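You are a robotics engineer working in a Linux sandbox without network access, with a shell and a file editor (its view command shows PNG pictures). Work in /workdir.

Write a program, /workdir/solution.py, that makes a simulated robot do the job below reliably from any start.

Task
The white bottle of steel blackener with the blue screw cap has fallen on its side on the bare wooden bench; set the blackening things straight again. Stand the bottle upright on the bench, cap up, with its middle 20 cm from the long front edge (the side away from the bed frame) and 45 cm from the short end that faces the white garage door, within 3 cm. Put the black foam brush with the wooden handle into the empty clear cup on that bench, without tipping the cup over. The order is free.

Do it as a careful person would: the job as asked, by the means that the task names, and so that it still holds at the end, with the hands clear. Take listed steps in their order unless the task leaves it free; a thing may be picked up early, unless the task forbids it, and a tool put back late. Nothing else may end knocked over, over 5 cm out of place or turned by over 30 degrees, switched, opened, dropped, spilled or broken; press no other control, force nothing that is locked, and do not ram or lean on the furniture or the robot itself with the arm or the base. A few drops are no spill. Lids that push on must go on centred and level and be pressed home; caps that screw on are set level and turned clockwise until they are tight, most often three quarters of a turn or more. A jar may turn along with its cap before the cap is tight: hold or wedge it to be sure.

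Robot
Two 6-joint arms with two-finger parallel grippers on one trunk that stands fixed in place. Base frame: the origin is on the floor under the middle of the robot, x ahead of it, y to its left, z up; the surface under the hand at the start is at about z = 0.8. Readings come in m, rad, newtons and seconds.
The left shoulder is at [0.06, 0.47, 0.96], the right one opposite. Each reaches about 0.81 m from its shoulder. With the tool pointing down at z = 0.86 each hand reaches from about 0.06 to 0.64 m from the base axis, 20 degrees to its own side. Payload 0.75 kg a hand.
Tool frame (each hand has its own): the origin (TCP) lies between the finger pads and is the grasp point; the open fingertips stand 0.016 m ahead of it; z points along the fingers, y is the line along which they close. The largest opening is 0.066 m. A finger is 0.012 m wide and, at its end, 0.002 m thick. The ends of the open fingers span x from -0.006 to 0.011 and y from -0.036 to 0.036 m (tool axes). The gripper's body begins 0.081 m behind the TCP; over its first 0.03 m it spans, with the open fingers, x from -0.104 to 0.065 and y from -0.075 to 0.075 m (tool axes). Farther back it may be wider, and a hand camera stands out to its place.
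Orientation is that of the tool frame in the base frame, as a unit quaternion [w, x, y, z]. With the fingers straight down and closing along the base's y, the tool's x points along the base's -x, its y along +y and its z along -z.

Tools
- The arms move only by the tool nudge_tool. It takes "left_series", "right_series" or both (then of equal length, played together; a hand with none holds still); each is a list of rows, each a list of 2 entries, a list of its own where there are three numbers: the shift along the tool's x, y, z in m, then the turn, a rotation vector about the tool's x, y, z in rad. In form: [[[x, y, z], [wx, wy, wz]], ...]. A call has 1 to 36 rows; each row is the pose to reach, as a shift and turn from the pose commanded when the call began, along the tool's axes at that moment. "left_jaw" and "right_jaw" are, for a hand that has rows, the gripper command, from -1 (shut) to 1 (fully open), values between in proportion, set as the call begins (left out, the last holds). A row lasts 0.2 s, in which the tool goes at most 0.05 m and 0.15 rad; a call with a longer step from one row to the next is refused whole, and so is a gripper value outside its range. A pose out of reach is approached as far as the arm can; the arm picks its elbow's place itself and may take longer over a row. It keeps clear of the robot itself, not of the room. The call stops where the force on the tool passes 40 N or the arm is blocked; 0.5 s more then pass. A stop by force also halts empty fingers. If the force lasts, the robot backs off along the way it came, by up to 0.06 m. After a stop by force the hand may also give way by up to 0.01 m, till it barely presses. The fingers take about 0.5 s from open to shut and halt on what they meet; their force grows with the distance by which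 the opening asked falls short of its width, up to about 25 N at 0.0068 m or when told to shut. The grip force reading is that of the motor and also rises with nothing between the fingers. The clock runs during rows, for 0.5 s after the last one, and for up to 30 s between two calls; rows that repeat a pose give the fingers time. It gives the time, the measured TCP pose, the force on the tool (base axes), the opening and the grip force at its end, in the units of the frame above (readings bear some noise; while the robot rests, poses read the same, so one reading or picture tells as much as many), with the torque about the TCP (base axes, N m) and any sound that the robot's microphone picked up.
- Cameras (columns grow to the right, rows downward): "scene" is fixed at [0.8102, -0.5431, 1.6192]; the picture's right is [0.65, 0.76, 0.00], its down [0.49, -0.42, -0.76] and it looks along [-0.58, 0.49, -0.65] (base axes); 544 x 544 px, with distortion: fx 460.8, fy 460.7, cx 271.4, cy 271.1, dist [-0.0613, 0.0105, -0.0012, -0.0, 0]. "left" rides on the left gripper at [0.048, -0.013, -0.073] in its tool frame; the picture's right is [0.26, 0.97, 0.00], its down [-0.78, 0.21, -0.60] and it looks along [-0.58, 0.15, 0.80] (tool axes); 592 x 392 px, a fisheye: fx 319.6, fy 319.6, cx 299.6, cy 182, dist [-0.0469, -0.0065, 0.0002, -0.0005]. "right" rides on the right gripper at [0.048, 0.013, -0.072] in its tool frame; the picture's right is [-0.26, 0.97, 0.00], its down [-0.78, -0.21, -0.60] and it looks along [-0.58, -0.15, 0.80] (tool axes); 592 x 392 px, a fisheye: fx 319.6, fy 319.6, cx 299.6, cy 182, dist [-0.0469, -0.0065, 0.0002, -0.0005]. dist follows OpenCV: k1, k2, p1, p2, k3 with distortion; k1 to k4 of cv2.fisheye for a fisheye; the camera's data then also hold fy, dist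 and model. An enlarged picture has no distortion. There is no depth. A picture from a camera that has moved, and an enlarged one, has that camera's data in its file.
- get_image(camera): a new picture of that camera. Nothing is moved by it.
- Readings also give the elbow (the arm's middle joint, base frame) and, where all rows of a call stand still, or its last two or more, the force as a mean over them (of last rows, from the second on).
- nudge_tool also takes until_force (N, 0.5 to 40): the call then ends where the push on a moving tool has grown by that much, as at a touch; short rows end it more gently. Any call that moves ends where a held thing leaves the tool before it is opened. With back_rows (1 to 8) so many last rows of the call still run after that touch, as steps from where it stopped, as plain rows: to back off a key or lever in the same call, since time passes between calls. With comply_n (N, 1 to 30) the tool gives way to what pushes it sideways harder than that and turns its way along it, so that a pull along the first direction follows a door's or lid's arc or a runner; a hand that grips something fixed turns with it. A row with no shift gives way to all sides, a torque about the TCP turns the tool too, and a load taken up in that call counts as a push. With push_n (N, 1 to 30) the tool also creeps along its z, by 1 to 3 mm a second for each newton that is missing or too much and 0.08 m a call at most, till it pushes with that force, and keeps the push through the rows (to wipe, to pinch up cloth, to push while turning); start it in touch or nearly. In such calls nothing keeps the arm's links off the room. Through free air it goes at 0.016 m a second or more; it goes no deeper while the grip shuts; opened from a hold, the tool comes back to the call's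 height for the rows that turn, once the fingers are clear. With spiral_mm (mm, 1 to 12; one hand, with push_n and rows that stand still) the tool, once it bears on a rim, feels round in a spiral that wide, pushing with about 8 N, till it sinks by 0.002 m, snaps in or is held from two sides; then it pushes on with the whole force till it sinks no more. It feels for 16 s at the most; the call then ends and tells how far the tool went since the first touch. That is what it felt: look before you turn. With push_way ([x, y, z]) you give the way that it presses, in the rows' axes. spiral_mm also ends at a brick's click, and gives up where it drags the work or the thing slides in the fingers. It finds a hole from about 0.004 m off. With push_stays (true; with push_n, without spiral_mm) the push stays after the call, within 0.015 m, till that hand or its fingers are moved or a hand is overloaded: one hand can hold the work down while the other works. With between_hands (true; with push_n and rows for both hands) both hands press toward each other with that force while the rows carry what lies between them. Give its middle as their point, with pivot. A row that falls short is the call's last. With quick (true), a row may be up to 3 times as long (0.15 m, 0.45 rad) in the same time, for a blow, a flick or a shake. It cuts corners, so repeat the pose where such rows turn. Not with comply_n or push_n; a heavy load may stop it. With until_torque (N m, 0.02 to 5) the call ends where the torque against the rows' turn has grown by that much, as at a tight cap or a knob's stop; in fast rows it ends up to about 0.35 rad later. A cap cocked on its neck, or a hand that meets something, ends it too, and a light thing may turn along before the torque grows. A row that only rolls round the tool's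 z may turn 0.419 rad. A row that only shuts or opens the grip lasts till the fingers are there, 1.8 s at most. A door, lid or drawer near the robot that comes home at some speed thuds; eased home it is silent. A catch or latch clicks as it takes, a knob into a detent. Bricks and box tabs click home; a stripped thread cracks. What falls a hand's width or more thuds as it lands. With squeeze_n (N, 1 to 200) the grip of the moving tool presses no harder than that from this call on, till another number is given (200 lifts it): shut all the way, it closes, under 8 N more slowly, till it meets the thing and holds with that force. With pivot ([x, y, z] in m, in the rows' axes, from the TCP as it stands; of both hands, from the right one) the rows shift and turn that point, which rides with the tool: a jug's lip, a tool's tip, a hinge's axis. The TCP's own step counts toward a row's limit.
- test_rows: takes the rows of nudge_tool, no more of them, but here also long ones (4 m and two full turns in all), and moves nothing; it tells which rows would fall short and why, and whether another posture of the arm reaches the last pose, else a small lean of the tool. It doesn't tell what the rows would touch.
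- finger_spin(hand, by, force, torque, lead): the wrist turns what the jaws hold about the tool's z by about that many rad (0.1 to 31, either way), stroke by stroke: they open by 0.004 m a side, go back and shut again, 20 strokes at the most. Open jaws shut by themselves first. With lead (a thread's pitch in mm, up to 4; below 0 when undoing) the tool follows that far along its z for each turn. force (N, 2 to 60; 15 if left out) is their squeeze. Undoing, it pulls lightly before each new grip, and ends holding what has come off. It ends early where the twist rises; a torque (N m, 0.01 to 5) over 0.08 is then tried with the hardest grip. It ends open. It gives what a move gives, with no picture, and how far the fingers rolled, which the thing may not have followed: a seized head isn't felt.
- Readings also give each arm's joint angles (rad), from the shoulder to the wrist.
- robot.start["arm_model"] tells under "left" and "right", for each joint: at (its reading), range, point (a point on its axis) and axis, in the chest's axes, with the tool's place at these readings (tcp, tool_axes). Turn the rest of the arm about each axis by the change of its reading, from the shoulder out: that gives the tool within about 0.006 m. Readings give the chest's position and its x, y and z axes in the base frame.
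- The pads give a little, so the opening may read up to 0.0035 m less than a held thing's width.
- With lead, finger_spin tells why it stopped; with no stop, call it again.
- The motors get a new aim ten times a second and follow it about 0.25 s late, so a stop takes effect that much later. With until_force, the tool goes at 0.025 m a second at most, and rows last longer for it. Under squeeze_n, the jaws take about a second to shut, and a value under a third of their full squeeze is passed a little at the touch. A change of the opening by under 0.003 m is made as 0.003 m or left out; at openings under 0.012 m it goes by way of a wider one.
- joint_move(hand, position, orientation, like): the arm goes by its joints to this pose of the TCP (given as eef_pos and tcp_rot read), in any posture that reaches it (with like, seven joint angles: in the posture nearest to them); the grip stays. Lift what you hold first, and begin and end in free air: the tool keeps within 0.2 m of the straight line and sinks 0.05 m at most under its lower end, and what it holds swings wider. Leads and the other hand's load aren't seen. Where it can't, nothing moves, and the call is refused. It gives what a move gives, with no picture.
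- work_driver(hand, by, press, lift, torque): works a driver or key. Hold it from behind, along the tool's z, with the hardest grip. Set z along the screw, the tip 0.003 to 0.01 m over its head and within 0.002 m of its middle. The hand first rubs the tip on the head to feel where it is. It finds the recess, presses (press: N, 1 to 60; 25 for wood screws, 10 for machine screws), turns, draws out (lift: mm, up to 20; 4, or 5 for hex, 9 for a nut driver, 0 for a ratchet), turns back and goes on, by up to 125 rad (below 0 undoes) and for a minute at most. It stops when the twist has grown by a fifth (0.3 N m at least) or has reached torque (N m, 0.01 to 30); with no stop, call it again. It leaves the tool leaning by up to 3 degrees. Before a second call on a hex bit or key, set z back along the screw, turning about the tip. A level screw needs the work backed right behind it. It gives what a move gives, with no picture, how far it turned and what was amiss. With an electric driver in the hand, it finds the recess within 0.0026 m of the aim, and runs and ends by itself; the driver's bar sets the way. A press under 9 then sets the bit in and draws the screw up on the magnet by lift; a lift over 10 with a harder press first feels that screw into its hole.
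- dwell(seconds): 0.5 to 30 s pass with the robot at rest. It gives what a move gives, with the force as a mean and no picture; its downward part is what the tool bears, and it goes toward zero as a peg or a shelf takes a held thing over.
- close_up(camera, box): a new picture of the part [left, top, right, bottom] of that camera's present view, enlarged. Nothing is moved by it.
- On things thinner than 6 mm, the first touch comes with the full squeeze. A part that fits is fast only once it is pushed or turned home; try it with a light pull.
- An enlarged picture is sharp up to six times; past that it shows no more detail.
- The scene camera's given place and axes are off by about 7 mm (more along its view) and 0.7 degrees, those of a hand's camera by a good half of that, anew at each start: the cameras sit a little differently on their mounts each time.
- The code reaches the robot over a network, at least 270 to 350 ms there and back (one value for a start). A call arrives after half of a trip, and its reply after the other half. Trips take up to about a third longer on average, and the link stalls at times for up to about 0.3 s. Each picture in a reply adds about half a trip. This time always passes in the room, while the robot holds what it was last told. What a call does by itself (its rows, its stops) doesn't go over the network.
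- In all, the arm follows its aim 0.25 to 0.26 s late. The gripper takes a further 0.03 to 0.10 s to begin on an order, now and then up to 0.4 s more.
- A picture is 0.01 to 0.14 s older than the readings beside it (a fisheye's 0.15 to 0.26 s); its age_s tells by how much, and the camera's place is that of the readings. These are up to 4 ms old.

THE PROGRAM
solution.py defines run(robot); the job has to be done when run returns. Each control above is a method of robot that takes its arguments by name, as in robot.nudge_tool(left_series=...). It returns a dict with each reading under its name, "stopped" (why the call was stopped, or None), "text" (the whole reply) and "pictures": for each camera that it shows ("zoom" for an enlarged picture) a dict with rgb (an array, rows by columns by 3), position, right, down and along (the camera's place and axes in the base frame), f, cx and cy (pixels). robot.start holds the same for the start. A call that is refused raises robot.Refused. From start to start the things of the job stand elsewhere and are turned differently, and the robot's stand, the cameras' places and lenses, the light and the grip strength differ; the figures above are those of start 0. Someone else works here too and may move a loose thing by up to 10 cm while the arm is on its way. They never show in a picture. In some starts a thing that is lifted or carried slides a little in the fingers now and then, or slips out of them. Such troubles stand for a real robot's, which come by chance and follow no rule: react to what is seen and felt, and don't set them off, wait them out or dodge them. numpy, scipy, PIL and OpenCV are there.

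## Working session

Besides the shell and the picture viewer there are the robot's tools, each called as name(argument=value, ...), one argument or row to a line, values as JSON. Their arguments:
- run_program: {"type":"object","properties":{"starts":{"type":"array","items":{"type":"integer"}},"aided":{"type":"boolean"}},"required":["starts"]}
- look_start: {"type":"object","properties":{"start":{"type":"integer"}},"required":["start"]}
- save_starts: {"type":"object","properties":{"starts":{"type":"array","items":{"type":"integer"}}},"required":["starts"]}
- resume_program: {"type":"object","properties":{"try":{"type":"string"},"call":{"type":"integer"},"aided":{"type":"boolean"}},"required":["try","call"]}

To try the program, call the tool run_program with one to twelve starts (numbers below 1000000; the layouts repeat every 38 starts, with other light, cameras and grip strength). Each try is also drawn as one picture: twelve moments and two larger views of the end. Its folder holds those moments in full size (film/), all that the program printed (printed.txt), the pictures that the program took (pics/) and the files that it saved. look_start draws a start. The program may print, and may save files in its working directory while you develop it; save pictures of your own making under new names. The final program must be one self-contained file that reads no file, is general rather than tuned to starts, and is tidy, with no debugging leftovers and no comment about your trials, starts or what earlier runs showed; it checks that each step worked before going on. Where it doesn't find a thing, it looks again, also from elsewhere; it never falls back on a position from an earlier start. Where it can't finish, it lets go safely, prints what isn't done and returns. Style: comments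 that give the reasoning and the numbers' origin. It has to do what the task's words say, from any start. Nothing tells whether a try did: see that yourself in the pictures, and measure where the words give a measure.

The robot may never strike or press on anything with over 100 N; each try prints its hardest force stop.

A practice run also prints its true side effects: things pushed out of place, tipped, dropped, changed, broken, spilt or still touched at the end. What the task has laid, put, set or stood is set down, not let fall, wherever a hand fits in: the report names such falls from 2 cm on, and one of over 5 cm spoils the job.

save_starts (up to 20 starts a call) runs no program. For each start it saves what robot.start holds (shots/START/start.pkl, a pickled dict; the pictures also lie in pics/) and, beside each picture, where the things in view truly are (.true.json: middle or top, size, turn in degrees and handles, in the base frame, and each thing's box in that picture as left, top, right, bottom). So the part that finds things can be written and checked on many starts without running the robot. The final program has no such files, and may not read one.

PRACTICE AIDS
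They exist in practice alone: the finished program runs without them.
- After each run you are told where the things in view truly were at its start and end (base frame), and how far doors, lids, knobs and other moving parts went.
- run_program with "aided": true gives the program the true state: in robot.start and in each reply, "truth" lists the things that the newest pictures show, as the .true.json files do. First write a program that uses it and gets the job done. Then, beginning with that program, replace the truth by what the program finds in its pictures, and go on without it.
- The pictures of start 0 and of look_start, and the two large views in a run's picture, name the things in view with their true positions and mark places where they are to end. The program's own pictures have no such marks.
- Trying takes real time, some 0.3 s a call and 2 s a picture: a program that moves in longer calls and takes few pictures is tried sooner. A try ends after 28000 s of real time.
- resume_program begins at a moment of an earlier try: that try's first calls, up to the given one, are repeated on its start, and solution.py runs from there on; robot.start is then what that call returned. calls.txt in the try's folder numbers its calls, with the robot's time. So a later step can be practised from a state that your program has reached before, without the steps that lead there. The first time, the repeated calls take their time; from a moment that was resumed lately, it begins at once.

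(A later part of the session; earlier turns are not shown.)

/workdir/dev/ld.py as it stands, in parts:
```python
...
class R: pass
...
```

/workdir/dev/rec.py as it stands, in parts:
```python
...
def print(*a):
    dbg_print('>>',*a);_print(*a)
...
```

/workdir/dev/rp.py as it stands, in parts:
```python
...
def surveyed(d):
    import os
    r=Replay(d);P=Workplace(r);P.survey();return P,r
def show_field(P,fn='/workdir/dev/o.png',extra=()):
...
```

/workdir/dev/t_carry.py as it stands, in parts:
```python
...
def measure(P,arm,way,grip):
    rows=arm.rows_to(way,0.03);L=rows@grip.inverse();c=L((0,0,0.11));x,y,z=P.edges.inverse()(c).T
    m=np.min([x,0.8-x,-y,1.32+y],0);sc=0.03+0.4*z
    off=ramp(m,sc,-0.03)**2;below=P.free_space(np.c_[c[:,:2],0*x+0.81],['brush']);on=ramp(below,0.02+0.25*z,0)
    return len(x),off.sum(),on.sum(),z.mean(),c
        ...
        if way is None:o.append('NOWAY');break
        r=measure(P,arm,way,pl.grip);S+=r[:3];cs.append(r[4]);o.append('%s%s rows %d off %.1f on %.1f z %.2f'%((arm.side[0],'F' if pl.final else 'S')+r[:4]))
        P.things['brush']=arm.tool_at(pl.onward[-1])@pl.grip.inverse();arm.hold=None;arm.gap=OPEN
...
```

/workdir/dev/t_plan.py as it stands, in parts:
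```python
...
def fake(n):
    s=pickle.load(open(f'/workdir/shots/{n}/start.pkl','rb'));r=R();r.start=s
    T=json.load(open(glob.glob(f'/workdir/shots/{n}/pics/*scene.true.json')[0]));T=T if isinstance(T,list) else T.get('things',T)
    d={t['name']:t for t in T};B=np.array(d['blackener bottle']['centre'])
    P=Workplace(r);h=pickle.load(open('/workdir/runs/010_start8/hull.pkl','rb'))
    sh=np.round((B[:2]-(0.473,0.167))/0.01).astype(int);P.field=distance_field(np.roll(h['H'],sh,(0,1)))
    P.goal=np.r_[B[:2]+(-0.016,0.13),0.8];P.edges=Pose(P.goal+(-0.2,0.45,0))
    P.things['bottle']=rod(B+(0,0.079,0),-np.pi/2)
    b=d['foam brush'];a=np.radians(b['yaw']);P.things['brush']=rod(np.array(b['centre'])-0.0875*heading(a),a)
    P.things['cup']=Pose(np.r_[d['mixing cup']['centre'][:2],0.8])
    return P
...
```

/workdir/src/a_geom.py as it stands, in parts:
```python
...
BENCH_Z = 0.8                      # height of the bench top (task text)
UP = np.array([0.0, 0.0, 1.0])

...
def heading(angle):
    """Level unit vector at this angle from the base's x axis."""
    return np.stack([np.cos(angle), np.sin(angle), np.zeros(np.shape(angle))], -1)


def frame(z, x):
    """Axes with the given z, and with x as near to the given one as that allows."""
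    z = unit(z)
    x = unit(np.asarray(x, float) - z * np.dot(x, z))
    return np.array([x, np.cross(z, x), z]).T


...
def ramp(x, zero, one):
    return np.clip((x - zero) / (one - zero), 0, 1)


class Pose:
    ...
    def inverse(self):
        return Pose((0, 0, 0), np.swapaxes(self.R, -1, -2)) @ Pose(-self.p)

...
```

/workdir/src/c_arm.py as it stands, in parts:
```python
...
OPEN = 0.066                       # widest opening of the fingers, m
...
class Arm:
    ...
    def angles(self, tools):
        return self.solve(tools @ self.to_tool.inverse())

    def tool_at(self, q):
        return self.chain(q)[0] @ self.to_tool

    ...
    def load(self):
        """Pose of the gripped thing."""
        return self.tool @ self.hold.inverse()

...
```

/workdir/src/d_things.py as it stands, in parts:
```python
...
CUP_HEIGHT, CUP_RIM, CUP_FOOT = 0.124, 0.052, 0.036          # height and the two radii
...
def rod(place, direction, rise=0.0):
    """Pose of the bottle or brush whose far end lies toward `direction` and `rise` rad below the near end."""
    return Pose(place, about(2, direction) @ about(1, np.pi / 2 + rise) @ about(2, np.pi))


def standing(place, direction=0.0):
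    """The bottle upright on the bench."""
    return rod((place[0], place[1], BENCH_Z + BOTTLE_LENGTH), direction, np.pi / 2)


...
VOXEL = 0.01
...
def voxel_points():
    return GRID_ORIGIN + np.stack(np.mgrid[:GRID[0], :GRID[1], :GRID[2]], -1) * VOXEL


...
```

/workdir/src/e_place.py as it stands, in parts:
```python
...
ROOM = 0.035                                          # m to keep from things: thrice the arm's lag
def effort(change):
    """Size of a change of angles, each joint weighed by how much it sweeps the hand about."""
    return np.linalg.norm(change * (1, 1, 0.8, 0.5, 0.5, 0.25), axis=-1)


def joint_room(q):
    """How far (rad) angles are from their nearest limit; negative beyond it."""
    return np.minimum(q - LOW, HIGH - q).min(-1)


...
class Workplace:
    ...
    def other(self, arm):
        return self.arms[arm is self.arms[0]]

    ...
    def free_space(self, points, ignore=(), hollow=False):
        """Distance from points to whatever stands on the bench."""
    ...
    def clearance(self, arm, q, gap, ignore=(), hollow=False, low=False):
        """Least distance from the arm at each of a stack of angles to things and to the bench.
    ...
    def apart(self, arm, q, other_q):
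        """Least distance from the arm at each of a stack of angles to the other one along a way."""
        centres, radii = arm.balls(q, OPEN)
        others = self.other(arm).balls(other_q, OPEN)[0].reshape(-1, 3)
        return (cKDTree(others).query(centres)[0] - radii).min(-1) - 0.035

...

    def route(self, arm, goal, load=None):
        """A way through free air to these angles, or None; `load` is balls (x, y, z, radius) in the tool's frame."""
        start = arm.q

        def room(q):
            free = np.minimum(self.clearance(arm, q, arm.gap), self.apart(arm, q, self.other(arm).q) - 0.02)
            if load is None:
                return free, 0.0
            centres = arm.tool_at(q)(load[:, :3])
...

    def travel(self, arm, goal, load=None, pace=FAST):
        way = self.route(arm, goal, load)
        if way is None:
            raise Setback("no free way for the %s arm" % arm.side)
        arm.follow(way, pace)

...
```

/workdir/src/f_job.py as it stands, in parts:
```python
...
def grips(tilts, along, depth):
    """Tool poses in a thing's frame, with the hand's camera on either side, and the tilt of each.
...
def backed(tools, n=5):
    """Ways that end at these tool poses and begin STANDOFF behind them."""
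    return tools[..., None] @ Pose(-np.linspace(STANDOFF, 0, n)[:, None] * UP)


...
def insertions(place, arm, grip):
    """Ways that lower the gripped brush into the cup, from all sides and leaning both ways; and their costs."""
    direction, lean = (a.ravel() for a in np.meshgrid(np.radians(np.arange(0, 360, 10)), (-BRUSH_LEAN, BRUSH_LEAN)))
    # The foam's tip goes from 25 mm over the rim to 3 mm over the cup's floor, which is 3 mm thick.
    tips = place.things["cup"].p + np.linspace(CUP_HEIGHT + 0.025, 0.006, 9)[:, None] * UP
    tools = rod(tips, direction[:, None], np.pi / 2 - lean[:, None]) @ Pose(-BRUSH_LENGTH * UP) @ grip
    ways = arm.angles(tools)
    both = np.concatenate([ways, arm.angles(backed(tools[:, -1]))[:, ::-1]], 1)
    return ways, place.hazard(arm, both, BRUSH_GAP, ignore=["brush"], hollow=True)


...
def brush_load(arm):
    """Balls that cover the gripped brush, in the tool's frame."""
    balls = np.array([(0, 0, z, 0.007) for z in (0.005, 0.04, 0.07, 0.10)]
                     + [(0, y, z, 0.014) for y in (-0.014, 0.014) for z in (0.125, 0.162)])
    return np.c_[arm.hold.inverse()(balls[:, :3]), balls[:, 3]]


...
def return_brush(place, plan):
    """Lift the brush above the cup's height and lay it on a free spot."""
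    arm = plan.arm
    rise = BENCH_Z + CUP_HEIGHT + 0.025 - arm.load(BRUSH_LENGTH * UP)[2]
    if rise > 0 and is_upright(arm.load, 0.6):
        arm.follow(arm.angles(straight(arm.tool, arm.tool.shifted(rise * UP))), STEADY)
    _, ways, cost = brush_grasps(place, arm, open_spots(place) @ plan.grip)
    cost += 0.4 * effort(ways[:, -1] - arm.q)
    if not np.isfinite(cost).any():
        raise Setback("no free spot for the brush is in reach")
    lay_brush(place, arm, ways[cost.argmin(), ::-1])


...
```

View /workdir/dev/o.png

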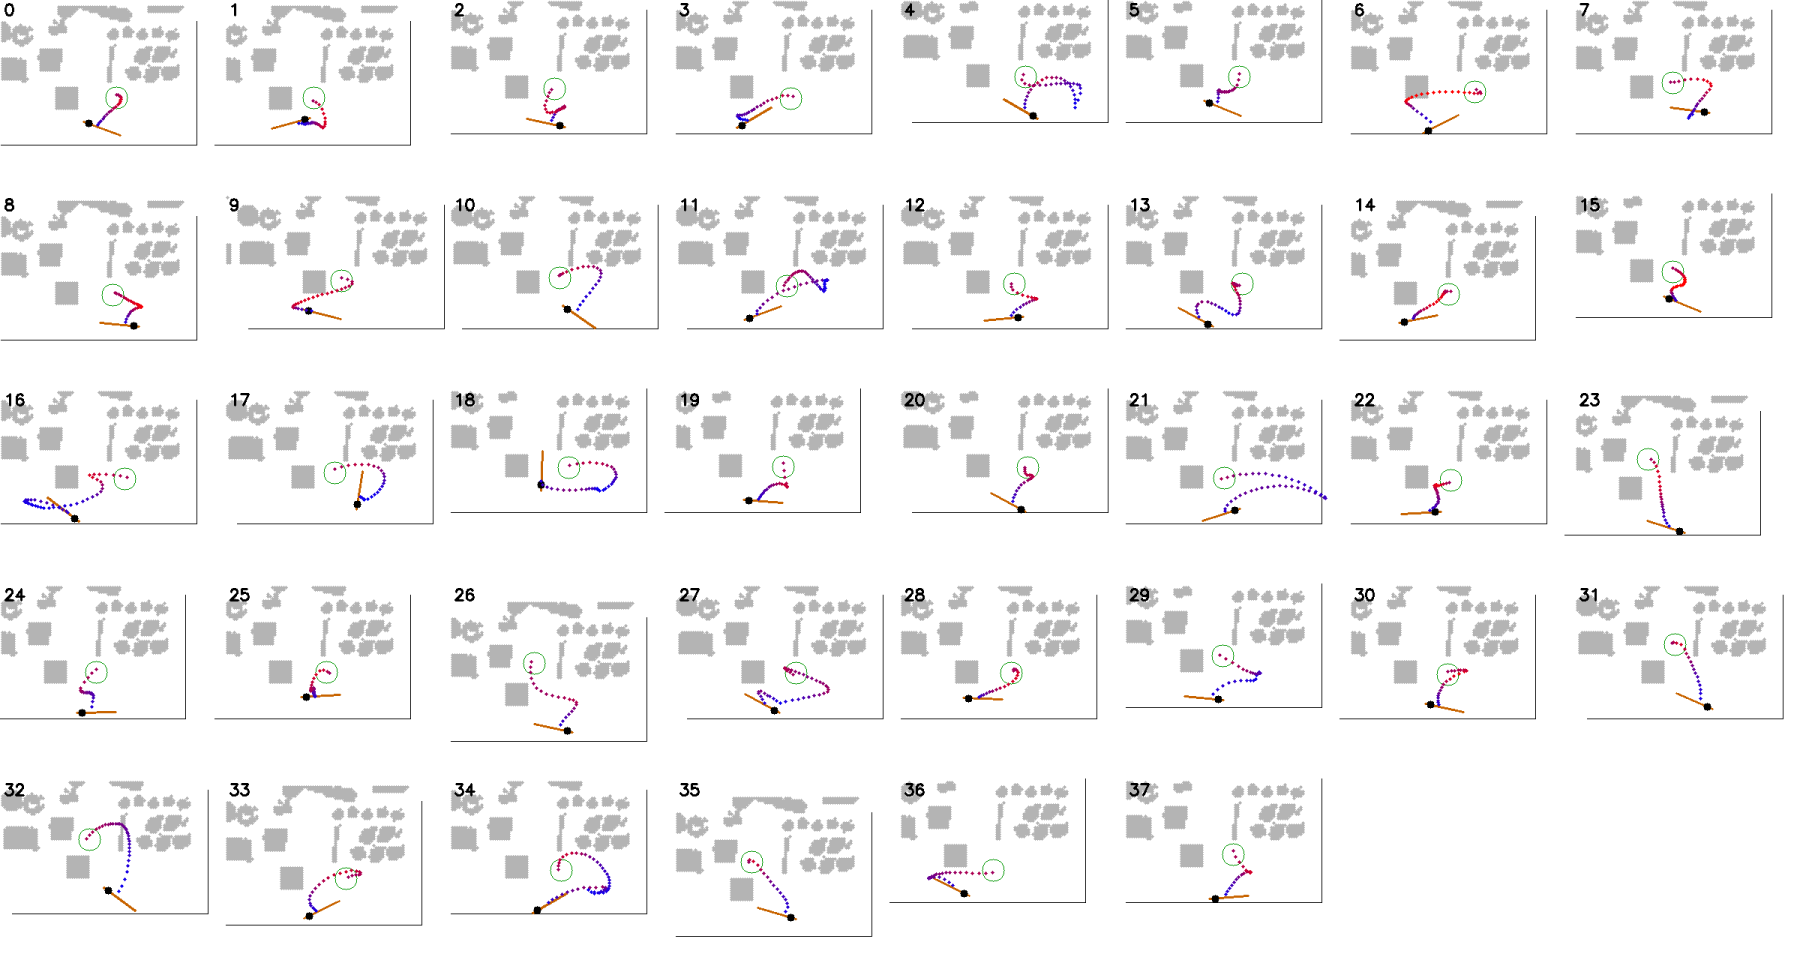

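```bash
cd /workdir && python - <<'EOF'
def sub(fn,a,b):
    s=open(fn).read();assert s.count(a)==1,(fn,a,s.count(a));open(fn,'w').write(s.replace(a,b))
f='src/e_place.py'
s=open(f).read()
a=s.index('    def route(self');b=s.index('    def travel(self')
s=s[:a]+'''    def landing(self, points):
        """Cost of a slip from each of these places: least from low over the open middle of the bench."""
        x, y, z = np.moveaxis(self.edges.inverse()(points), -1, 0)
        to_edge = np.min([x, BENCH_DEPTH - x, -y, BENCH_LENGTH + y], axis=0)
        to_things = self.free_space(points - (z[..., None] - VOXEL) * UP)
        # A stick may bounce and topple about half as far as it falls.
        return 20 * ramp(to_edge, 0.04 + 0.5 * z, -0.03) ** 2 + 4 * ramp(to_things, 0.03 + 0.3 * z, 0) + 10 * z

    def route(self, arm, goal, load=None):
        """A way through free air to these angles, or None; `load` is balls (x, y, z, radius) in the tool's frame."""
        ends = np.array([arm.q, goal])

        def judge(ways):
            """Free room along each way, and the cost of its steps apart from that."""
            free = np.minimum(self.clearance(arm, ways, arm.gap), self.apart(arm, ways, self.other(arm).q) - 0.02)
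            steps = effort(np.diff(ways, axis=-2))
            if load is None:
                return free, steps, 1
            balls = arm.tool_at(ways)(load[:, :3])
            free = np.minimum(free, (np.minimum(self.free_space(balls), balls[..., 2] - BENCH_Z) - load[:, 3]).min(-1))
            middle = balls.mean(-2)
            return free, steps + 3 * np.linalg.norm(np.diff(middle, axis=-2), axis=-1), 1 + self.landing(middle)

        least, slack = min(judge(ends)[0].min() - 0.004, 0.015), min(joint_room(ends).min(), 0)
        share = np.linspace(0, 1, 41)
        straight_way = ends[0] + np.outer(share, ends[1] - ends[0])
        # The straight way is bowed by three sine waves, drawn ever closer round the best ones so far.
        waves = np.sin(np.outer(share, (1, 2, 3)) * np.pi) / (1, 3, 6)
        best, mean, spread = (np.inf, None, False), np.zeros((3, 6)), np.zeros((3, 6))
        for round_ in range(17):
            bows = mean + spread * self.rng.normal(size=(200 if round_ else 1, 3, 6))
            ways = straight_way + waves @ bows
            free, steps, rate = judge(ways)
            beyond = (slack - joint_room(ways)).clip(0).max(1)
            cost = (steps * (rate + 40 * ramp(free, ROOM, -ROOM) ** 2 * (1 + 2 * (load is not None)))[:, 1:]).sum(1)
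            cost += 1000 * ((least - free.min(1)).clip(0) + beyond)
            order = np.argsort(cost)[:20]
            k = order[0]
            if cost[k] < best[0]:
                best = (cost[k], ways[k], free[k].min() >= least and beyond[k] < 0.02)
            if best[2] and load is None and (round_ >= 6 or not round_ and free[k, 2:-2].min() > ROOM):
                break
            mean = bows[order].mean(0)
            spread = 0.7 * bows[order].std(0) + 0.3 * spread if round_ else spread + 0.35
        return best[1][1:] if best[2] else None

'''+s[b:]
open(f,'w').write(s)
sub('src/a_geom.py','''UP = np.array''','''BENCH_LENGTH, BENCH_DEPTH = 1.32, 0.80           # measured in the pictures
UP = np.array''')
EOF
python dev/t_carry.py | tail -42
```

```text
0 rF rows 20 off 0.0 on 5.3 z 0.14 t2.0
1 lF rows 23 off 0.0 on 4.4 z 0.13 t2.0
2 rF rows 16 off 0.0 on 5.9 z 0.16 t1.9
3 rS rows 5 off 0.0 on 0.0 z 0.06 | rF rows 17 off 0.0 on 5.6 z 0.16 t3.3
4 rS rows 9 off 0.0 on 0.0 z 0.06 | rF rows 16 off 0.0 on 4.3 z 0.14 t3.8
5 rF rows 21 off 0.0 on 5.0 z 0.14 t2.0
6 rF rows 15 off 0.0 on 4.7 z 0.15 t1.8
7 rS rows 2 off 0.0 on 0.0 z 0.07 | rF rows 17 off 0.0 on 4.2 z 0.15 t4.7
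8 rF rows 22 off 0.0 on 6.7 z 0.16 t1.9
9 rF rows 21 off 0.0 on 4.1 z 0.13 t2.1
10 rF rows 23 off 0.0 on 3.8 z 0.12 t1.9
11 rS rows 17 off 0.0 on 0.0 z 0.08 | rF rows 27 off 0.0 on 4.9 z 0.14 t4.1
12 rF rows 16 off 0.0 on 5.1 z 0.15 t1.8
13 rS rows 7 off 0.0 on 0.0 z 0.07 | rF rows 17 off 0.0 on 3.8 z 0.15 t3.7
14 rF rows 17 off 0.0 on 5.3 z 0.15 t1.8
15 rF rows 22 off 0.0 on 4.1 z 0.12 t2.3
16 lS rows 23 off 0.0 on 0.0 z 0.06 | rF rows 17 off 0.0 on 4.1 z 0.14 t3.6
17 rS rows 4 off 0.0 on 0.0 z 0.07 | rF rows 16 off 0.0 on 3.6 z 0.14 t3.6
18 rS rows 15 off 0.0 on 0.0 z 0.13 | rF rows 17 off 0.0 on 3.6 z 0.14 t3.5
19 rF rows 19 off 0.0 on 4.3 z 0.15 t1.6
20 rF rows 16 off 0.0 on 4.0 z 0.16 t2.1
21 rF rows 16 off 0.0 on 4.8 z 0.15 t1.9
22 lF rows 23 off 0.0 on 7.6 z 0.15 t2.0
23 rF rows 20 off 0.0 on 3.6 z 0.13 t2.0
24 rF rows 21 off 0.0 on 4.3 z 0.13 t1.7
25 rF rows 30 off 0.0 on 5.4 z 0.14 t1.9
26 rF rows 16 off 0.0 on 3.9 z 0.14 t2.0
27 rS rows 5 off 0.0 on 0.0 z 0.07 | rF rows 16 off 0.0 on 5.3 z 0.15 t3.8
28 rF rows 17 off 0.0 on 4.4 z 0.14 t2.0
29 rS rows 10 off 0.0 on 0.0 z 0.06 | rF rows 17 off 0.0 on 4.3 z 0.13 t4.0
30 rF rows 20 off 0.0 on 6.2 z 0.14 t2.1
31 rF rows 15 off 0.0 on 4.0 z 0.15 t2.3
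32 rF rows 28 off 0.0 on 4.8 z 0.11 t2.0
33 rF rows 16 off 0.0 on 4.3 z 0.14 t2.0
34 rS rows 9 off 0.0 on 0.0 z 0.07 | rF rows 25 off 0.0 on 4.8 z 0.13 t4.1
35 rF rows 15 off 0.0 on 4.1 z 0.14 t2.0
36 lF rows 22 off 0.0 on 4.0 z 0.13 t1.9
37 rF rows 20 off 0.0 on 4.2 z 0.13 t2.0
mean rows, off, on [22.053  0.005  4.654]
```

View /workdir/dev/o.png

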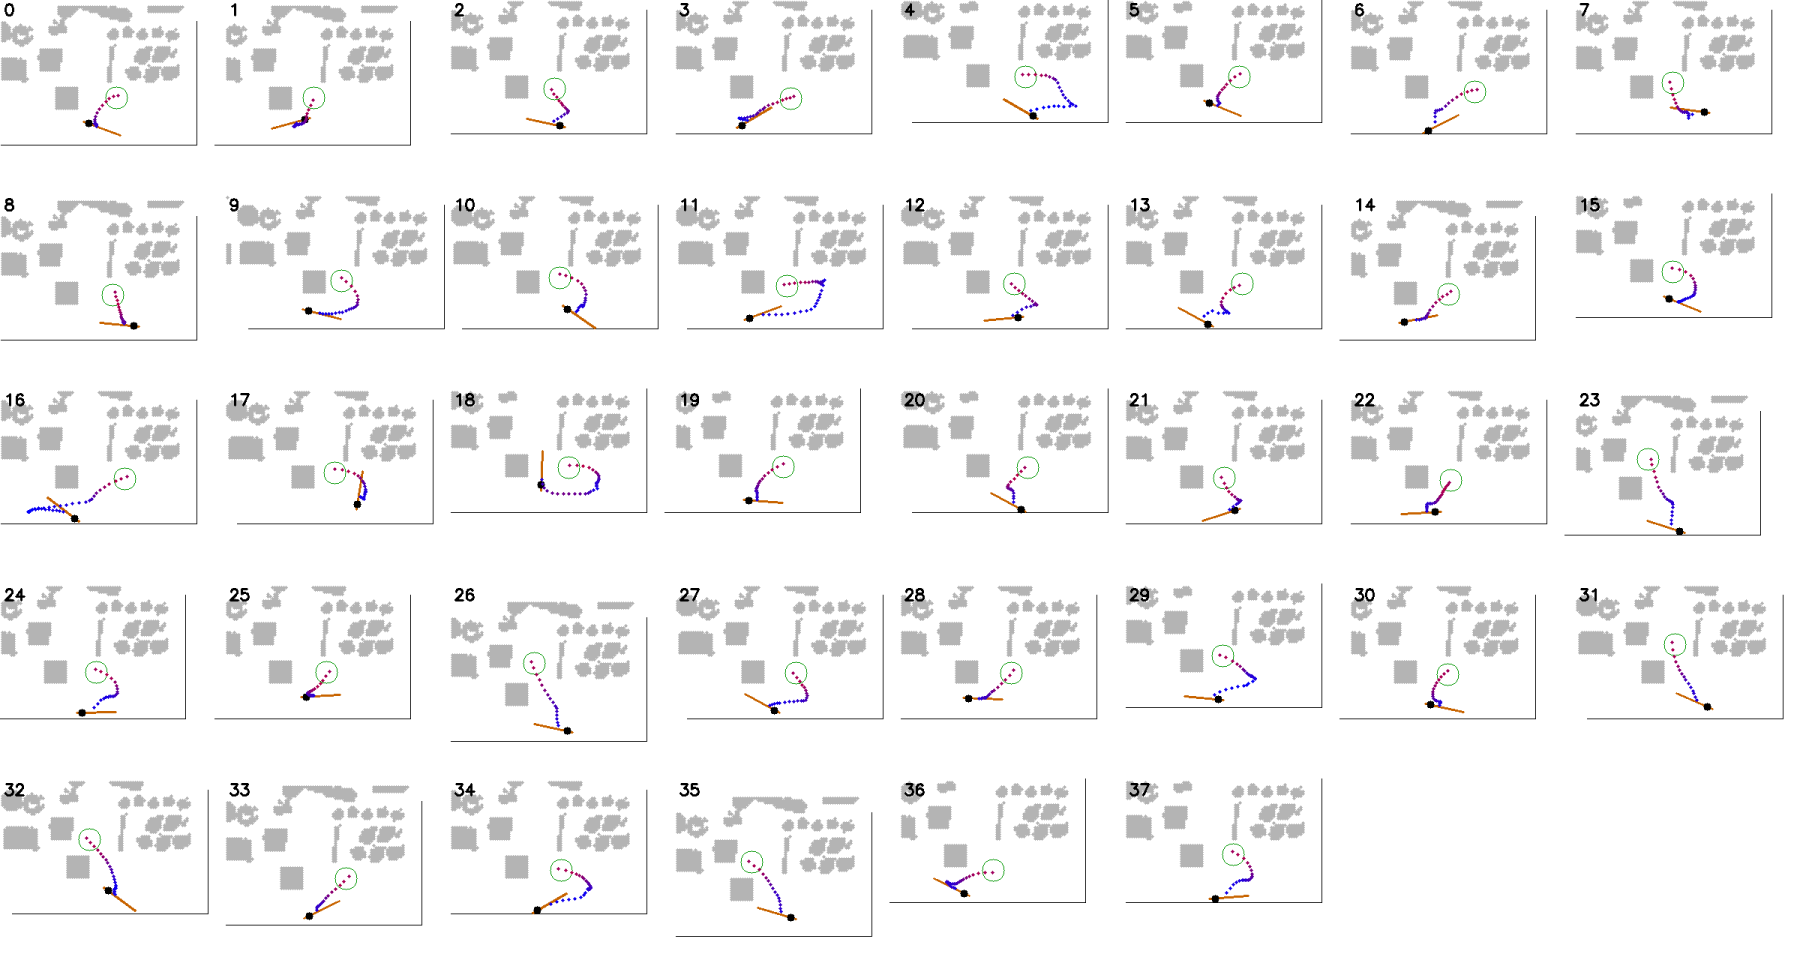

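```bash
cd /workdir && python - <<'EOF'
def sub(fn,a,b):
    s=open(fn).read();assert s.count(a)==1,(fn,a,s.count(a));open(fn,'w').write(s.replace(a,b))
sub('dev/t_carry.py',"r=measure(P,arm,way,pl.grip);","ld=brush_load(arm);bl=arm.tool_at(way)(ld[:,:3]);fr=(P.free_space(bl)-ld[:,3]).min(1);hb=(bl[...,2]-0.8-ld[:,3]).min(1);o.append('load %d hand %d bench %d'%(1e3*fr[:-2].min(),1e3*P.clearance(arm,way,0.009).min(),1e3*hb.min()));r=measure(P,arm,way,pl.grip);")
f='src/f_job.py'
sub(f,'''    # The foam's tip goes from 25 mm over the rim to 3 mm over the cup's floor, which is 3 mm thick.
    tips = place.things["cup"].p + np.linspace(CUP_HEIGHT + 0.025, 0.006, 9)[:, None] * UP''','''    # The foam's tip goes from well over the rim to 3 mm over the cup's floor, which is 3 mm thick.
    tips = place.things["cup"].p + np.r_[CUP_HEIGHT + ROOM, np.linspace(CUP_HEIGHT + 0.008, 0.006, 8)][:, None] * UP''')
sub(f,"CUP_HEIGHT + 0.025 - arm.load","CUP_HEIGHT + ROOM - arm.load")
sub('src/e_place.py',"(rate + 40 * ramp(free, ROOM, -ROOM) ** 2 * (1 + 2 * (load is not None)))","rate * (1 + 40 * ramp(free, ROOM, -ROOM) ** 2)")
sub('src/e_place.py',"cost = (steps * rate * (1 + 40 * ramp(free, ROOM, -ROOM) ** 2)[:, 1:]).sum(1)","cost = (steps * (rate * (1 + 40 * ramp(free, ROOM, -ROOM) ** 2))[:, 1:]).sum(1)")
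EOF
python dev/t_carry.py | tail -42 | cut -c1-150
```

```text
0 load 33 hand 34 bench 57 | rF rows 21 off 0.0 on 5.6 z 0.14 t2.0
1 load 27 hand 40 bench 45 | lF rows 23 off 0.0 on 4.9 z 0.13 t1.9
2 load 32 hand 37 bench 60 | rF rows 17 off 0.0 on 5.8 z 0.16 t1.9
3 load 44 hand 35 bench 53 | rS rows 5 off 0.0 on 0.0 z 0.06 | load 33 hand 47 bench 57 | rF rows 17 off 0.0 on 5.0 z 0.16 t3.7
4 load 52 hand 37 bench 33 | rS rows 9 off 0.0 on 0.0 z 0.06 | load 32 hand 45 bench 38 | rF rows 16 off 0.0 on 4.1 z 0.14 t3.5
5 load 33 hand 32 bench 57 | rF rows 21 off 0.0 on 4.7 z 0.14 t1.8
6 load 30 hand 33 bench 52 | rF rows 15 off 0.0 on 5.0 z 0.16 t1.8
7 load 53 hand 58 bench 53 | rS rows 2 off 0.0 on 0.0 z 0.07 | load 32 hand 41 bench 43 | rF rows 17 off 0.0 on 4.1 z 0.14 t3.7
8 load 32 hand 32 bench 61 | rF rows 22 off 0.0 on 6.1 z 0.16 t1.9
9 load 33 hand 60 bench 47 | rF rows 23 off 0.0 on 3.6 z 0.13 t1.9
10 load 33 hand 61 bench 32 | rF rows 23 off 0.0 on 3.4 z 0.12 t2.0
11 load 36 hand 30 bench 28 | rS rows 17 off 0.0 on 0.0 z 0.06 | load 30 hand 64 bench 50 | rF rows 27 off 0.0 on 5.4 z 0.13 t3.8
12 load 34 hand 45 bench 56 | rF rows 16 off 0.0 on 4.8 z 0.15 t2.0
13 load 49 hand 37 bench 32 | rS rows 6 off 0.0 on 0.0 z 0.06 | load 31 hand 36 bench 55 | rF rows 16 off 0.0 on 6.0 z 0.16 t4.0
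14 load 35 hand 42 bench 54 | rF rows 16 off 0.0 on 4.8 z 0.15 t2.3
15 load 35 hand 66 bench 52 | rF rows 24 off 0.0 on 3.5 z 0.13 t2.1
16 load 54 hand 28 bench 36 | lS rows 23 off 0.0 on 0.0 z 0.06 | load 33 hand 34 bench 35 | rF rows 18 off 0.0 on 3.8 z 0.13 t3.7
17 load 60 hand 50 bench 53 | rS rows 4 off 0.0 on 0.0 z 0.07 | load 34 hand 54 bench 31 | rF rows 16 off 0.0 on 3.5 z 0.14 t3.8
18 load 26 hand 37 bench 54 | rS rows 17 off 0.0 on 0.0 z 0.12 | load 33 hand 46 bench 34 | rF rows 17 off 0.0 on 3.5 z 0.14 t3.7
19 load 29 hand 37 bench 57 | rF rows 20 off 0.0 on 3.6 z 0.14 t1.9
20 load 30 hand 37 bench 55 | rF rows 17 off 0.0 on 4.8 z 0.17 t1.7
21 load 31 hand 47 bench 54 | rF rows 16 off 0.0 on 4.7 z 0.15 t2.0
22 load 33 hand 43 bench 46 | lF rows 23 off 0.0 on 8.3 z 0.15 t2.3
23 load 35 hand 50 bench 38 | rF rows 21 off 0.0 on 3.5 z 0.14 t2.1
24 load 33 hand 63 bench 39 | rF rows 22 off 0.0 on 3.5 z 0.13 t1.9
25 load 33 hand 35 bench 46 | rF rows 30 off 0.0 on 4.8 z 0.14 t1.9
26 load 31 hand 35 bench 55 | rF rows 16 off 0.0 on 3.9 z 0.14 t2.0
27 load 50 hand 35 bench 54 | rS rows 5 off 0.0 on 0.0 z 0.07 | load 34 hand 22 bench 56 | rF rows 17 off 0.0 on 5.6 z 0.16 t4.3
28 load 31 hand 34 bench 57 | rF rows 17 off 0.0 on 4.8 z 0.15 t2.0
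29 load 67 hand 32 bench 36 | rS rows 10 off 0.0 on 0.0 z 0.06 | load 33 hand 41 bench 37 | rF rows 17 off 0.0 on 3.9 z 0.13 t4.1
30 load 31 hand 33 bench 58 | rF rows 20 off 0.0 on 6.4 z 0.15 t1.8
31 load 32 hand 38 bench 53 | rF rows 14 off 0.0 on 3.9 z 0.15 t2.1
32 load 32 hand 43 bench 40 | rF rows 28 off 0.0 on 4.0 z 0.11 t1.9
33 load 32 hand 42 bench 56 | rF rows 15 off 0.0 on 4.1 z 0.15 t2.1
34 load 46 hand 30 bench 45 | rS rows 9 off 0.0 on 0.0 z 0.07 | load 32 hand 64 bench 50 | rF rows 24 off 0.0 on 4.4 z 0.13 t4.2
35 load 32 hand 36 bench 56 | rF rows 16 off 0.0 on 4.0 z 0.15 t2.0
36 load 32 hand 35 bench 41 | lF rows 21 off 0.0 on 3.9 z 0.14 t1.9
37 load 33 hand 63 bench 41 | rF rows 22 off 0.0 on 3.6 z 0.13 t2.0
mean rows, off, on [22.316  0.006  4.555]
```

```bash
cd /workdir && cat > dev/t_cover.py <<'EOF'
exec(open('/workdir/dev/t_plan.py').read().split("if __name__")[0])
import io,contextlib
rng=np.random.default_rng(int(sys.argv[2]));name=sys.argv[1];bad=[];N=0;C=[]
for n in range(38):
    P=fake(n);b0=P.things[name]
    if name=='brush':P.things['bottle']=standing(P.goal)
    k=0
    for _ in range(100):
        L,r=(0.175,0.012) if name=='brush' else(0.163,0.033)
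        a=np.arctan2(b0.R[1,2],b0.R[0,2])+rng.normal()*(0.5 if name=='brush' else 0.3);mid=b0((0,0,L/2))+rng.uniform(0.04,0.11)*heading(rng.uniform(0,6.28))
        b=rod(mid-L/2*heading(a),a);pts=b([(0,y,z) for z,y in([(z,0) for z in(0,.03,.06,.09)]+[(z,y) for z in(.12,.165) for y in(-.015,.015)] if name=='brush' else[(z,0) for z in(.04,.08,.13)])]);pts[:,2]=0.815
        if P.free_space(pts,[name]).min()<r or P.edges.inverse()(mid)[0]<0.03:continue
        P.things[name]=b;N+=1;k+=1;f=io.StringIO()
        try:
            with contextlib.redirect_stdout(f):(plan_brush if name=='brush' else plan_bottle)(P,None)
            C.append(float(f.getvalue().split()[2]))
        except Setback:bad.append((n,b.p[:2],round(np.degrees(a)),(P.things['cup'].p[:2] if name=='brush' else P.goal[:2])));print(bad[-1],flush=True)
        if k==8:break
print(name,N,'bad',len(bad),'cost pct',np.percentile(C,[50,75,90,97,100]))
EOF
(python dev/t_cover.py brush 0 > /tmp/a.txt 2>&1 &  python dev/t_cover.py bottle 0 > /tmp/b.txt 2>&1; wait); cat /tmp/a.txt /tmp/b.txt
```

```text
(0, array([ 0.355, -0.198]), 34, array([ 0.465, -0.217]))
(3, array([ 0.465, -0.108]), 107, array([ 0.462, -0.214]))
(7, array([ 0.454, -0.037]), -88, array([ 0.535, -0.135]))
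(8, array([ 0.402, -0.074]), -123, array([ 0.458, -0.201]))
(9, array([ 0.433, -0.191]), 98, array([ 0.519, -0.216]))
(14, array([ 0.465, -0.064]), 137, array([ 0.46 , -0.137]))
(18, array([ 0.677, -0.05 ]), 200, array([ 0.556, -0.226]))
(18, array([ 0.685, -0.095]), 175, array([ 0.556, -0.226]))
(18, array([ 0.672, -0.086]), 186, array([ 0.556, -0.226]))
(21, array([ 0.453, -0.034]), -106, array([ 0.511, -0.141]))
(28, array([ 0.447, -0.25 ]), 97, array([ 0.511, -0.194]))
brush 304 bad 11 cost pct [1.79  2.64  3.74  4.927 6.14 ]
(2, array([0.564, 0.327]), -98, array([0.507, 0.297]))
(2, array([0.573, 0.318]), -107, array([0.507, 0.297]))
(4, array([0.609, 0.252]), -95, array([0.557, 0.247]))
(5, array([0.608, 0.301]), -110, array([0.557, 0.297]))
(7, array([0.569, 0.174]), -77, array([0.507, 0.297]))
(8, array([0.505, 0.321]), -119, array([0.457, 0.297]))
(8, array([0.503, 0.282]), -100, array([0.457, 0.297]))
(9, array([0.556, 0.183]), -101, array([0.507, 0.197]))
(10, array([0.554, 0.121]), -70, array([0.507, 0.247]))
(10, array([0.561, 0.266]), -100, array([0.507, 0.247]))
(15, array([0.606, 0.28 ]), -98, array([0.557, 0.297]))
(17, array([0.553, 0.225]), -91, array([0.507, 0.246]))
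(18, array([0.624, 0.267]), -133, array([0.557, 0.297]))
(19, array([0.601, 0.334]), -104, array([0.557, 0.347]))
(19, array([0.579, 0.268]), -141, array([0.557, 0.347]))
(20, array([0.565, 0.163]), -106, array([0.557, 0.247]))
(21, array([0.553, 0.296]), -93, array([0.507, 0.297]))
(26, array([0.468, 0.288]), -105, array([0.407, 0.297]))
(28, array([0.567, 0.277]), -104, array([0.507, 0.297]))
(29, array([0.604, 0.295]), -100, array([0.557, 0.297]))
(31, array([0.576, 0.227]), -114, array([0.507, 0.247]))
(32, array([0.56 , 0.286]), -105, array([0.507, 0.246]))
(32, array([0.559, 0.25 ]), -93, array([0.507, 0.246]))
(37, array([0.632, 0.314]), -123, array([0.557, 0.297]))
bottle 304 bad 24 cost pct [1.01  1.28  2.041 3.336 5.29 ]
```

```bash
cd /workdir && grep -h "TRUE blackener" runs/01[2-5]_*/dbg.txt | awk -F'[][]' '$2>1 && $2<43' | head; cat > dev/t_why.py <<'EOF'
exec(open('/workdir/dev/t_plan.py').read().split("if __name__")[0])
P=fake(7);show_field_=None
exec(open('/workdir/dev/rp.py').read().split("def surveyed")[1].split("def show_field")[1].join(["def show_field",""]).split("def looks")[0])
P.things['bottle']=rod((0.569,0.174,0.835),np.radians(-77));show_field(P)
for n,x,y,a in[(7,.569,.174,-77),(2,.564,.327,-98),(9,.556,.183,-101),(8,.503,.282,-100),(20,.565,.163,-106),(32,.559,.25,-93)]:
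    P=fake(n);b=P.things['bottle']=rod((x,y,0.835),np.radians(a));options,tilt=grips([15,30,45,55],-0.001,0.001);arm=P.arms[0]
    inw=arm.angles(backed(b@options));c,r=arm.balls(inw,OPEN);fr=(P.free_space(c,['bottle'])-r).min(1)
    print(n,'lim',joint_room(inw).min(1).round(2),'free',(fr.min(1)*1e3).round(),'ball',fr.argmin(1))
EOF
python dev/t_why.py
```

```text
[41]       TRUE blackener bottle [0.454, 0.315, 0.896] -91.0 13
7 lim [0.2  0.28 0.3  0.28 0.19 0.28 0.3  0.28] free [-13. -12. -16. -15. -13. -12. -16. -15.] ball [4 2 6 6 5 3 7 7]
2 lim [0.33 0.3  0.23 0.16 0.33 0.3  0.24 0.17] free [-10.  -9. -10. -21. -10.  -9.  -8. -16.] ball [ 0  0 12  8  1  1  1 10]
9 lim [0.18 0.19 0.16 0.11 0.18 0.2  0.17 0.12] free [ -6.  -8. -10. -18.  -6.  -8. -10. -11.] ball [ 6  4  4 12  7  5  5  5]
8 lim [0.48 0.45 0.38 0.32 0.48 0.46 0.39 0.33] free [ -5.  -5.  -8. -13.  -5.  -5.  -8. -10.] ball [ 6  4  4 12  7  5  5  5]
20 lim [ 0.07  0.08  0.05 -0.    0.06  0.08  0.05  0.01] free [26. 19. 10.  0. 26. 19. 13.  3.] ball [ 2  6  8  8  3  7  7 10]
32 lim [0.3  0.3  0.26 0.22 0.3  0.31 0.27 0.23] free [ -6.  -6.  -6. -10.  -6.  -6.  -6.  -6.] ball [0 0 0 8 1 1 1 1]
```

View /workdir/dev/o.png

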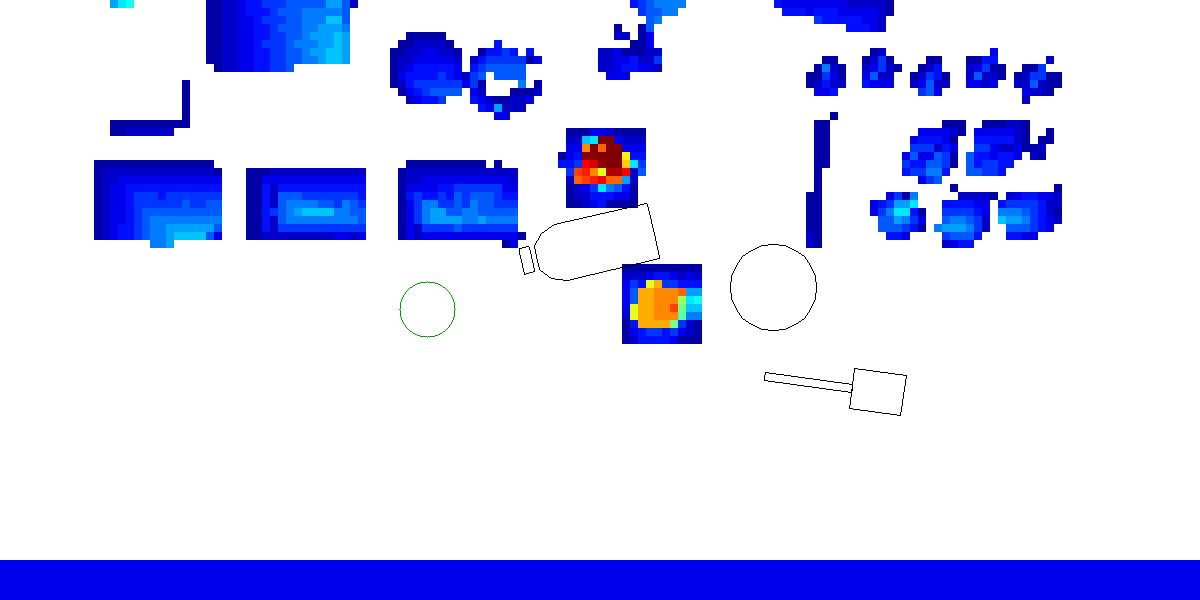

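```bash
cd /workdir && cat > dev/t_mkhull.py <<'EOF'
exec(open('/workdir/dev/rp.py').read())
P,r=surveyed('runs/015_start7');H=(P.field<0).sum(2);H[voxel_points()[:,:,0,0]<0.25]=0
pickle.dump(dict(H=H,B=P.goal[:2]-(-0.016,0.13)),open('dev/hull.pkl','wb'));show_field(P);print(H[68:82,100:160:2])
EOF
python dev/t_mkhull.py; sed -i "s#/workdir/runs/010_start8/hull.pkl#/workdir/dev/hull.pkl#; s#(B\[:2\]-(0.473,0.167))#(B[:2]-h['B'])#" dev/t_plan.py; (python dev/t_cover.py brush 0 > /tmp/a.txt 2>&1 &  python dev/t_cover.py bottle 0 > /tmp/b.txt 2>&1; wait); cat /tmp/a.txt /tmp/b.txt
```

```text
   bottle sure 0.69 (array([0.523, 0.256, 0.835]), array([ 0.02, -1.  ,  0.  ]))
   brush sure 0.88 (array([ 0.432, -0.116,  0.808]), array([-0.15, -0.99,  0.  ]))
   cup sure 1.00 (array([ 0.54 , -0.125,  0.8  ]), array([0., 0., 1.]))
[[0 0 0 0 0 0 0 0 0 0 0 0 0 0 0 0 0 0 0 0 0 0 0 0 0 0 0 0 0 0]
 [0 0 0 0 0 0 0 0 0 0 0 0 2 2 2 2 2 2 2 0 0 2 2 2 2 2 2 2 2 0]
 [0 0 0 2 2 2 2 2 2 2 0 0 2 2 2 2 2 2 2 1 0 2 2 2 2 2 2 2 2 0]
 [0 0 0 2 2 2 2 2 2 2 0 0 2 2 2 2 2 2 2 1 0 2 2 2 2 2 2 2 2 0]
 [0 0 0 2 2 2 2 2 2 2 0 0 2 2 2 2 2 2 2 1 0 2 2 2 2 2 2 2 2 0]
 [0 0 0 2 2 2 2 2 2 2 0 0 2 2 2 2 2 2 2 1 0 2 2 2 2 2 2 2 2 0]
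 [0 0 0 2 2 2 2 2 2 2 0 0 2 2 2 2 2 2 2 1 0 2 2 2 2 2 2 2 2 0]
 [0 0 0 2 2 2 2 2 2 2 0 0 2 2 2 2 2 2 2 1 0 2 2 2 2 2 2 2 2 0]
 [0 0 0 2 2 2 2 2 2 2 0 0 2 2 2 2 2 2 2 1 0 2 2 2 2 2 2 2 2 0]
 [0 0 0 2 2 2 2 2 2 2 0 0 2 2 2 2 2 2 2 1 0 2 2 2 2 2 2 2 2 0]
 [0 0 0 2 2 2 2 2 2 1 0 0 1 1 1 1 1 1 1 1 0 0 1 1 1 1 1 1 1 0]
 [0 0 0 1 1 1 1 1 0 0 0 0 0 0 0 0 0 0 0 0 0 0 0 0 0 0 0 0 0 0]
 [0 0 0 0 0 0 0 0 0 0 0 0 0 0 0 0 0 0 0 0 0 0 0 0 0 0 0 0 0 0]
 [0 0 0 0 0 0 0 0 0 0 0 0 0 0 0 0 0 0 0 0 0 0 0 0 0 0 0 0 0 0]]
(0, array([ 0.355, -0.198]), 34, array([ 0.465, -0.217]))
(7, array([ 0.454, -0.037]), -88, array([ 0.535, -0.135]))
(8, array([ 0.402, -0.074]), -123, array([ 0.458, -0.201]))
(18, array([ 0.716, -0.152]), 173, array([ 0.556, -0.226]))
(18, array([ 0.689, -0.133]), 162, array([ 0.556, -0.226]))
(18, array([ 0.689, -0.061]), 197, array([ 0.556, -0.226]))
(28, array([ 0.431, -0.224]), 71, array([ 0.511, -0.194]))
(36, array([0.565, 0.159]), -140, array([ 0.501, -0.112]))
brush 304 bad 8 cost pct [1.995 2.652 3.475 4.406 6.93 ]
(1, array([0.514, 0.377]), -98, array([0.457, 0.347]))
(1, array([0.523, 0.368]), -107, array([0.457, 0.347]))
(1, array([0.392, 0.256]), -98, array([0.457, 0.347]))
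(2, array([0.567, 0.18 ]), -70, array([0.507, 0.297]))
(4, array([0.604, 0.121]), -70, array([0.557, 0.247]))
(4, array([0.611, 0.266]), -100, array([0.557, 0.247]))
(4, array([0.595, 0.188]), -69, array([0.557, 0.247]))
(5, array([0.64 , 0.186]), -83, array([0.557, 0.297]))
(6, array([0.493, 0.161]), -41, array([0.507, 0.297]))
(8, array([0.53 , 0.193]), -79, array([0.457, 0.297]))
(10, array([0.562, 0.145]), -69, array([0.507, 0.247]))
(10, array([0.568, 0.238]), -105, array([0.507, 0.247]))
(11, array([0.567, 0.227]), -104, array([0.507, 0.247]))
(11, array([0.502, 0.153]), -47, array([0.507, 0.247]))
(12, array([0.576, 0.226]), -114, array([0.507, 0.246]))
(16, array([0.571, 0.189]), -78, array([0.507, 0.297]))
(17, array([0.464, 0.16 ]), -122, array([0.507, 0.246]))
(17, array([0.562, 0.228]), -100, array([0.507, 0.246]))
(18, array([0.612, 0.312]), -94, array([0.557, 0.297]))
(20, array([0.61 , 0.274]), -104, array([0.557, 0.247]))
(20, array([0.622, 0.124]), -78, array([0.557, 0.247]))
(21, array([0.561, 0.186]), -73, array([0.507, 0.297]))
(27, array([0.565, 0.279]), -107, array([0.507, 0.247]))
(28, array([0.514, 0.164]), -47, array([0.507, 0.297]))
(28, array([0.567, 0.31 ]), -112, array([0.507, 0.297]))
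(29, array([0.609, 0.194]), -71, array([0.557, 0.297]))
(30, array([0.562, 0.335]), -99, array([0.507, 0.347]))
(32, array([0.503, 0.093]), -38, array([0.507, 0.246]))
(32, array([0.61 , 0.131]), -89, array([0.507, 0.246]))
(33, array([0.51 , 0.215]), -84, array([0.457, 0.297]))
(35, array([0.469, 0.288]), -103, array([0.407, 0.297]))
(35, array([0.468, 0.324]), -113, array([0.407, 0.297]))
(36, array([0.556, 0.241]), -51, array([0.557, 0.347]))
(37, array([0.496, 0.206]), -98, array([0.557, 0.297]))
bottle 304 bad 34 cost pct [1.865 3.02  4.07  4.942 6.93 ]
```

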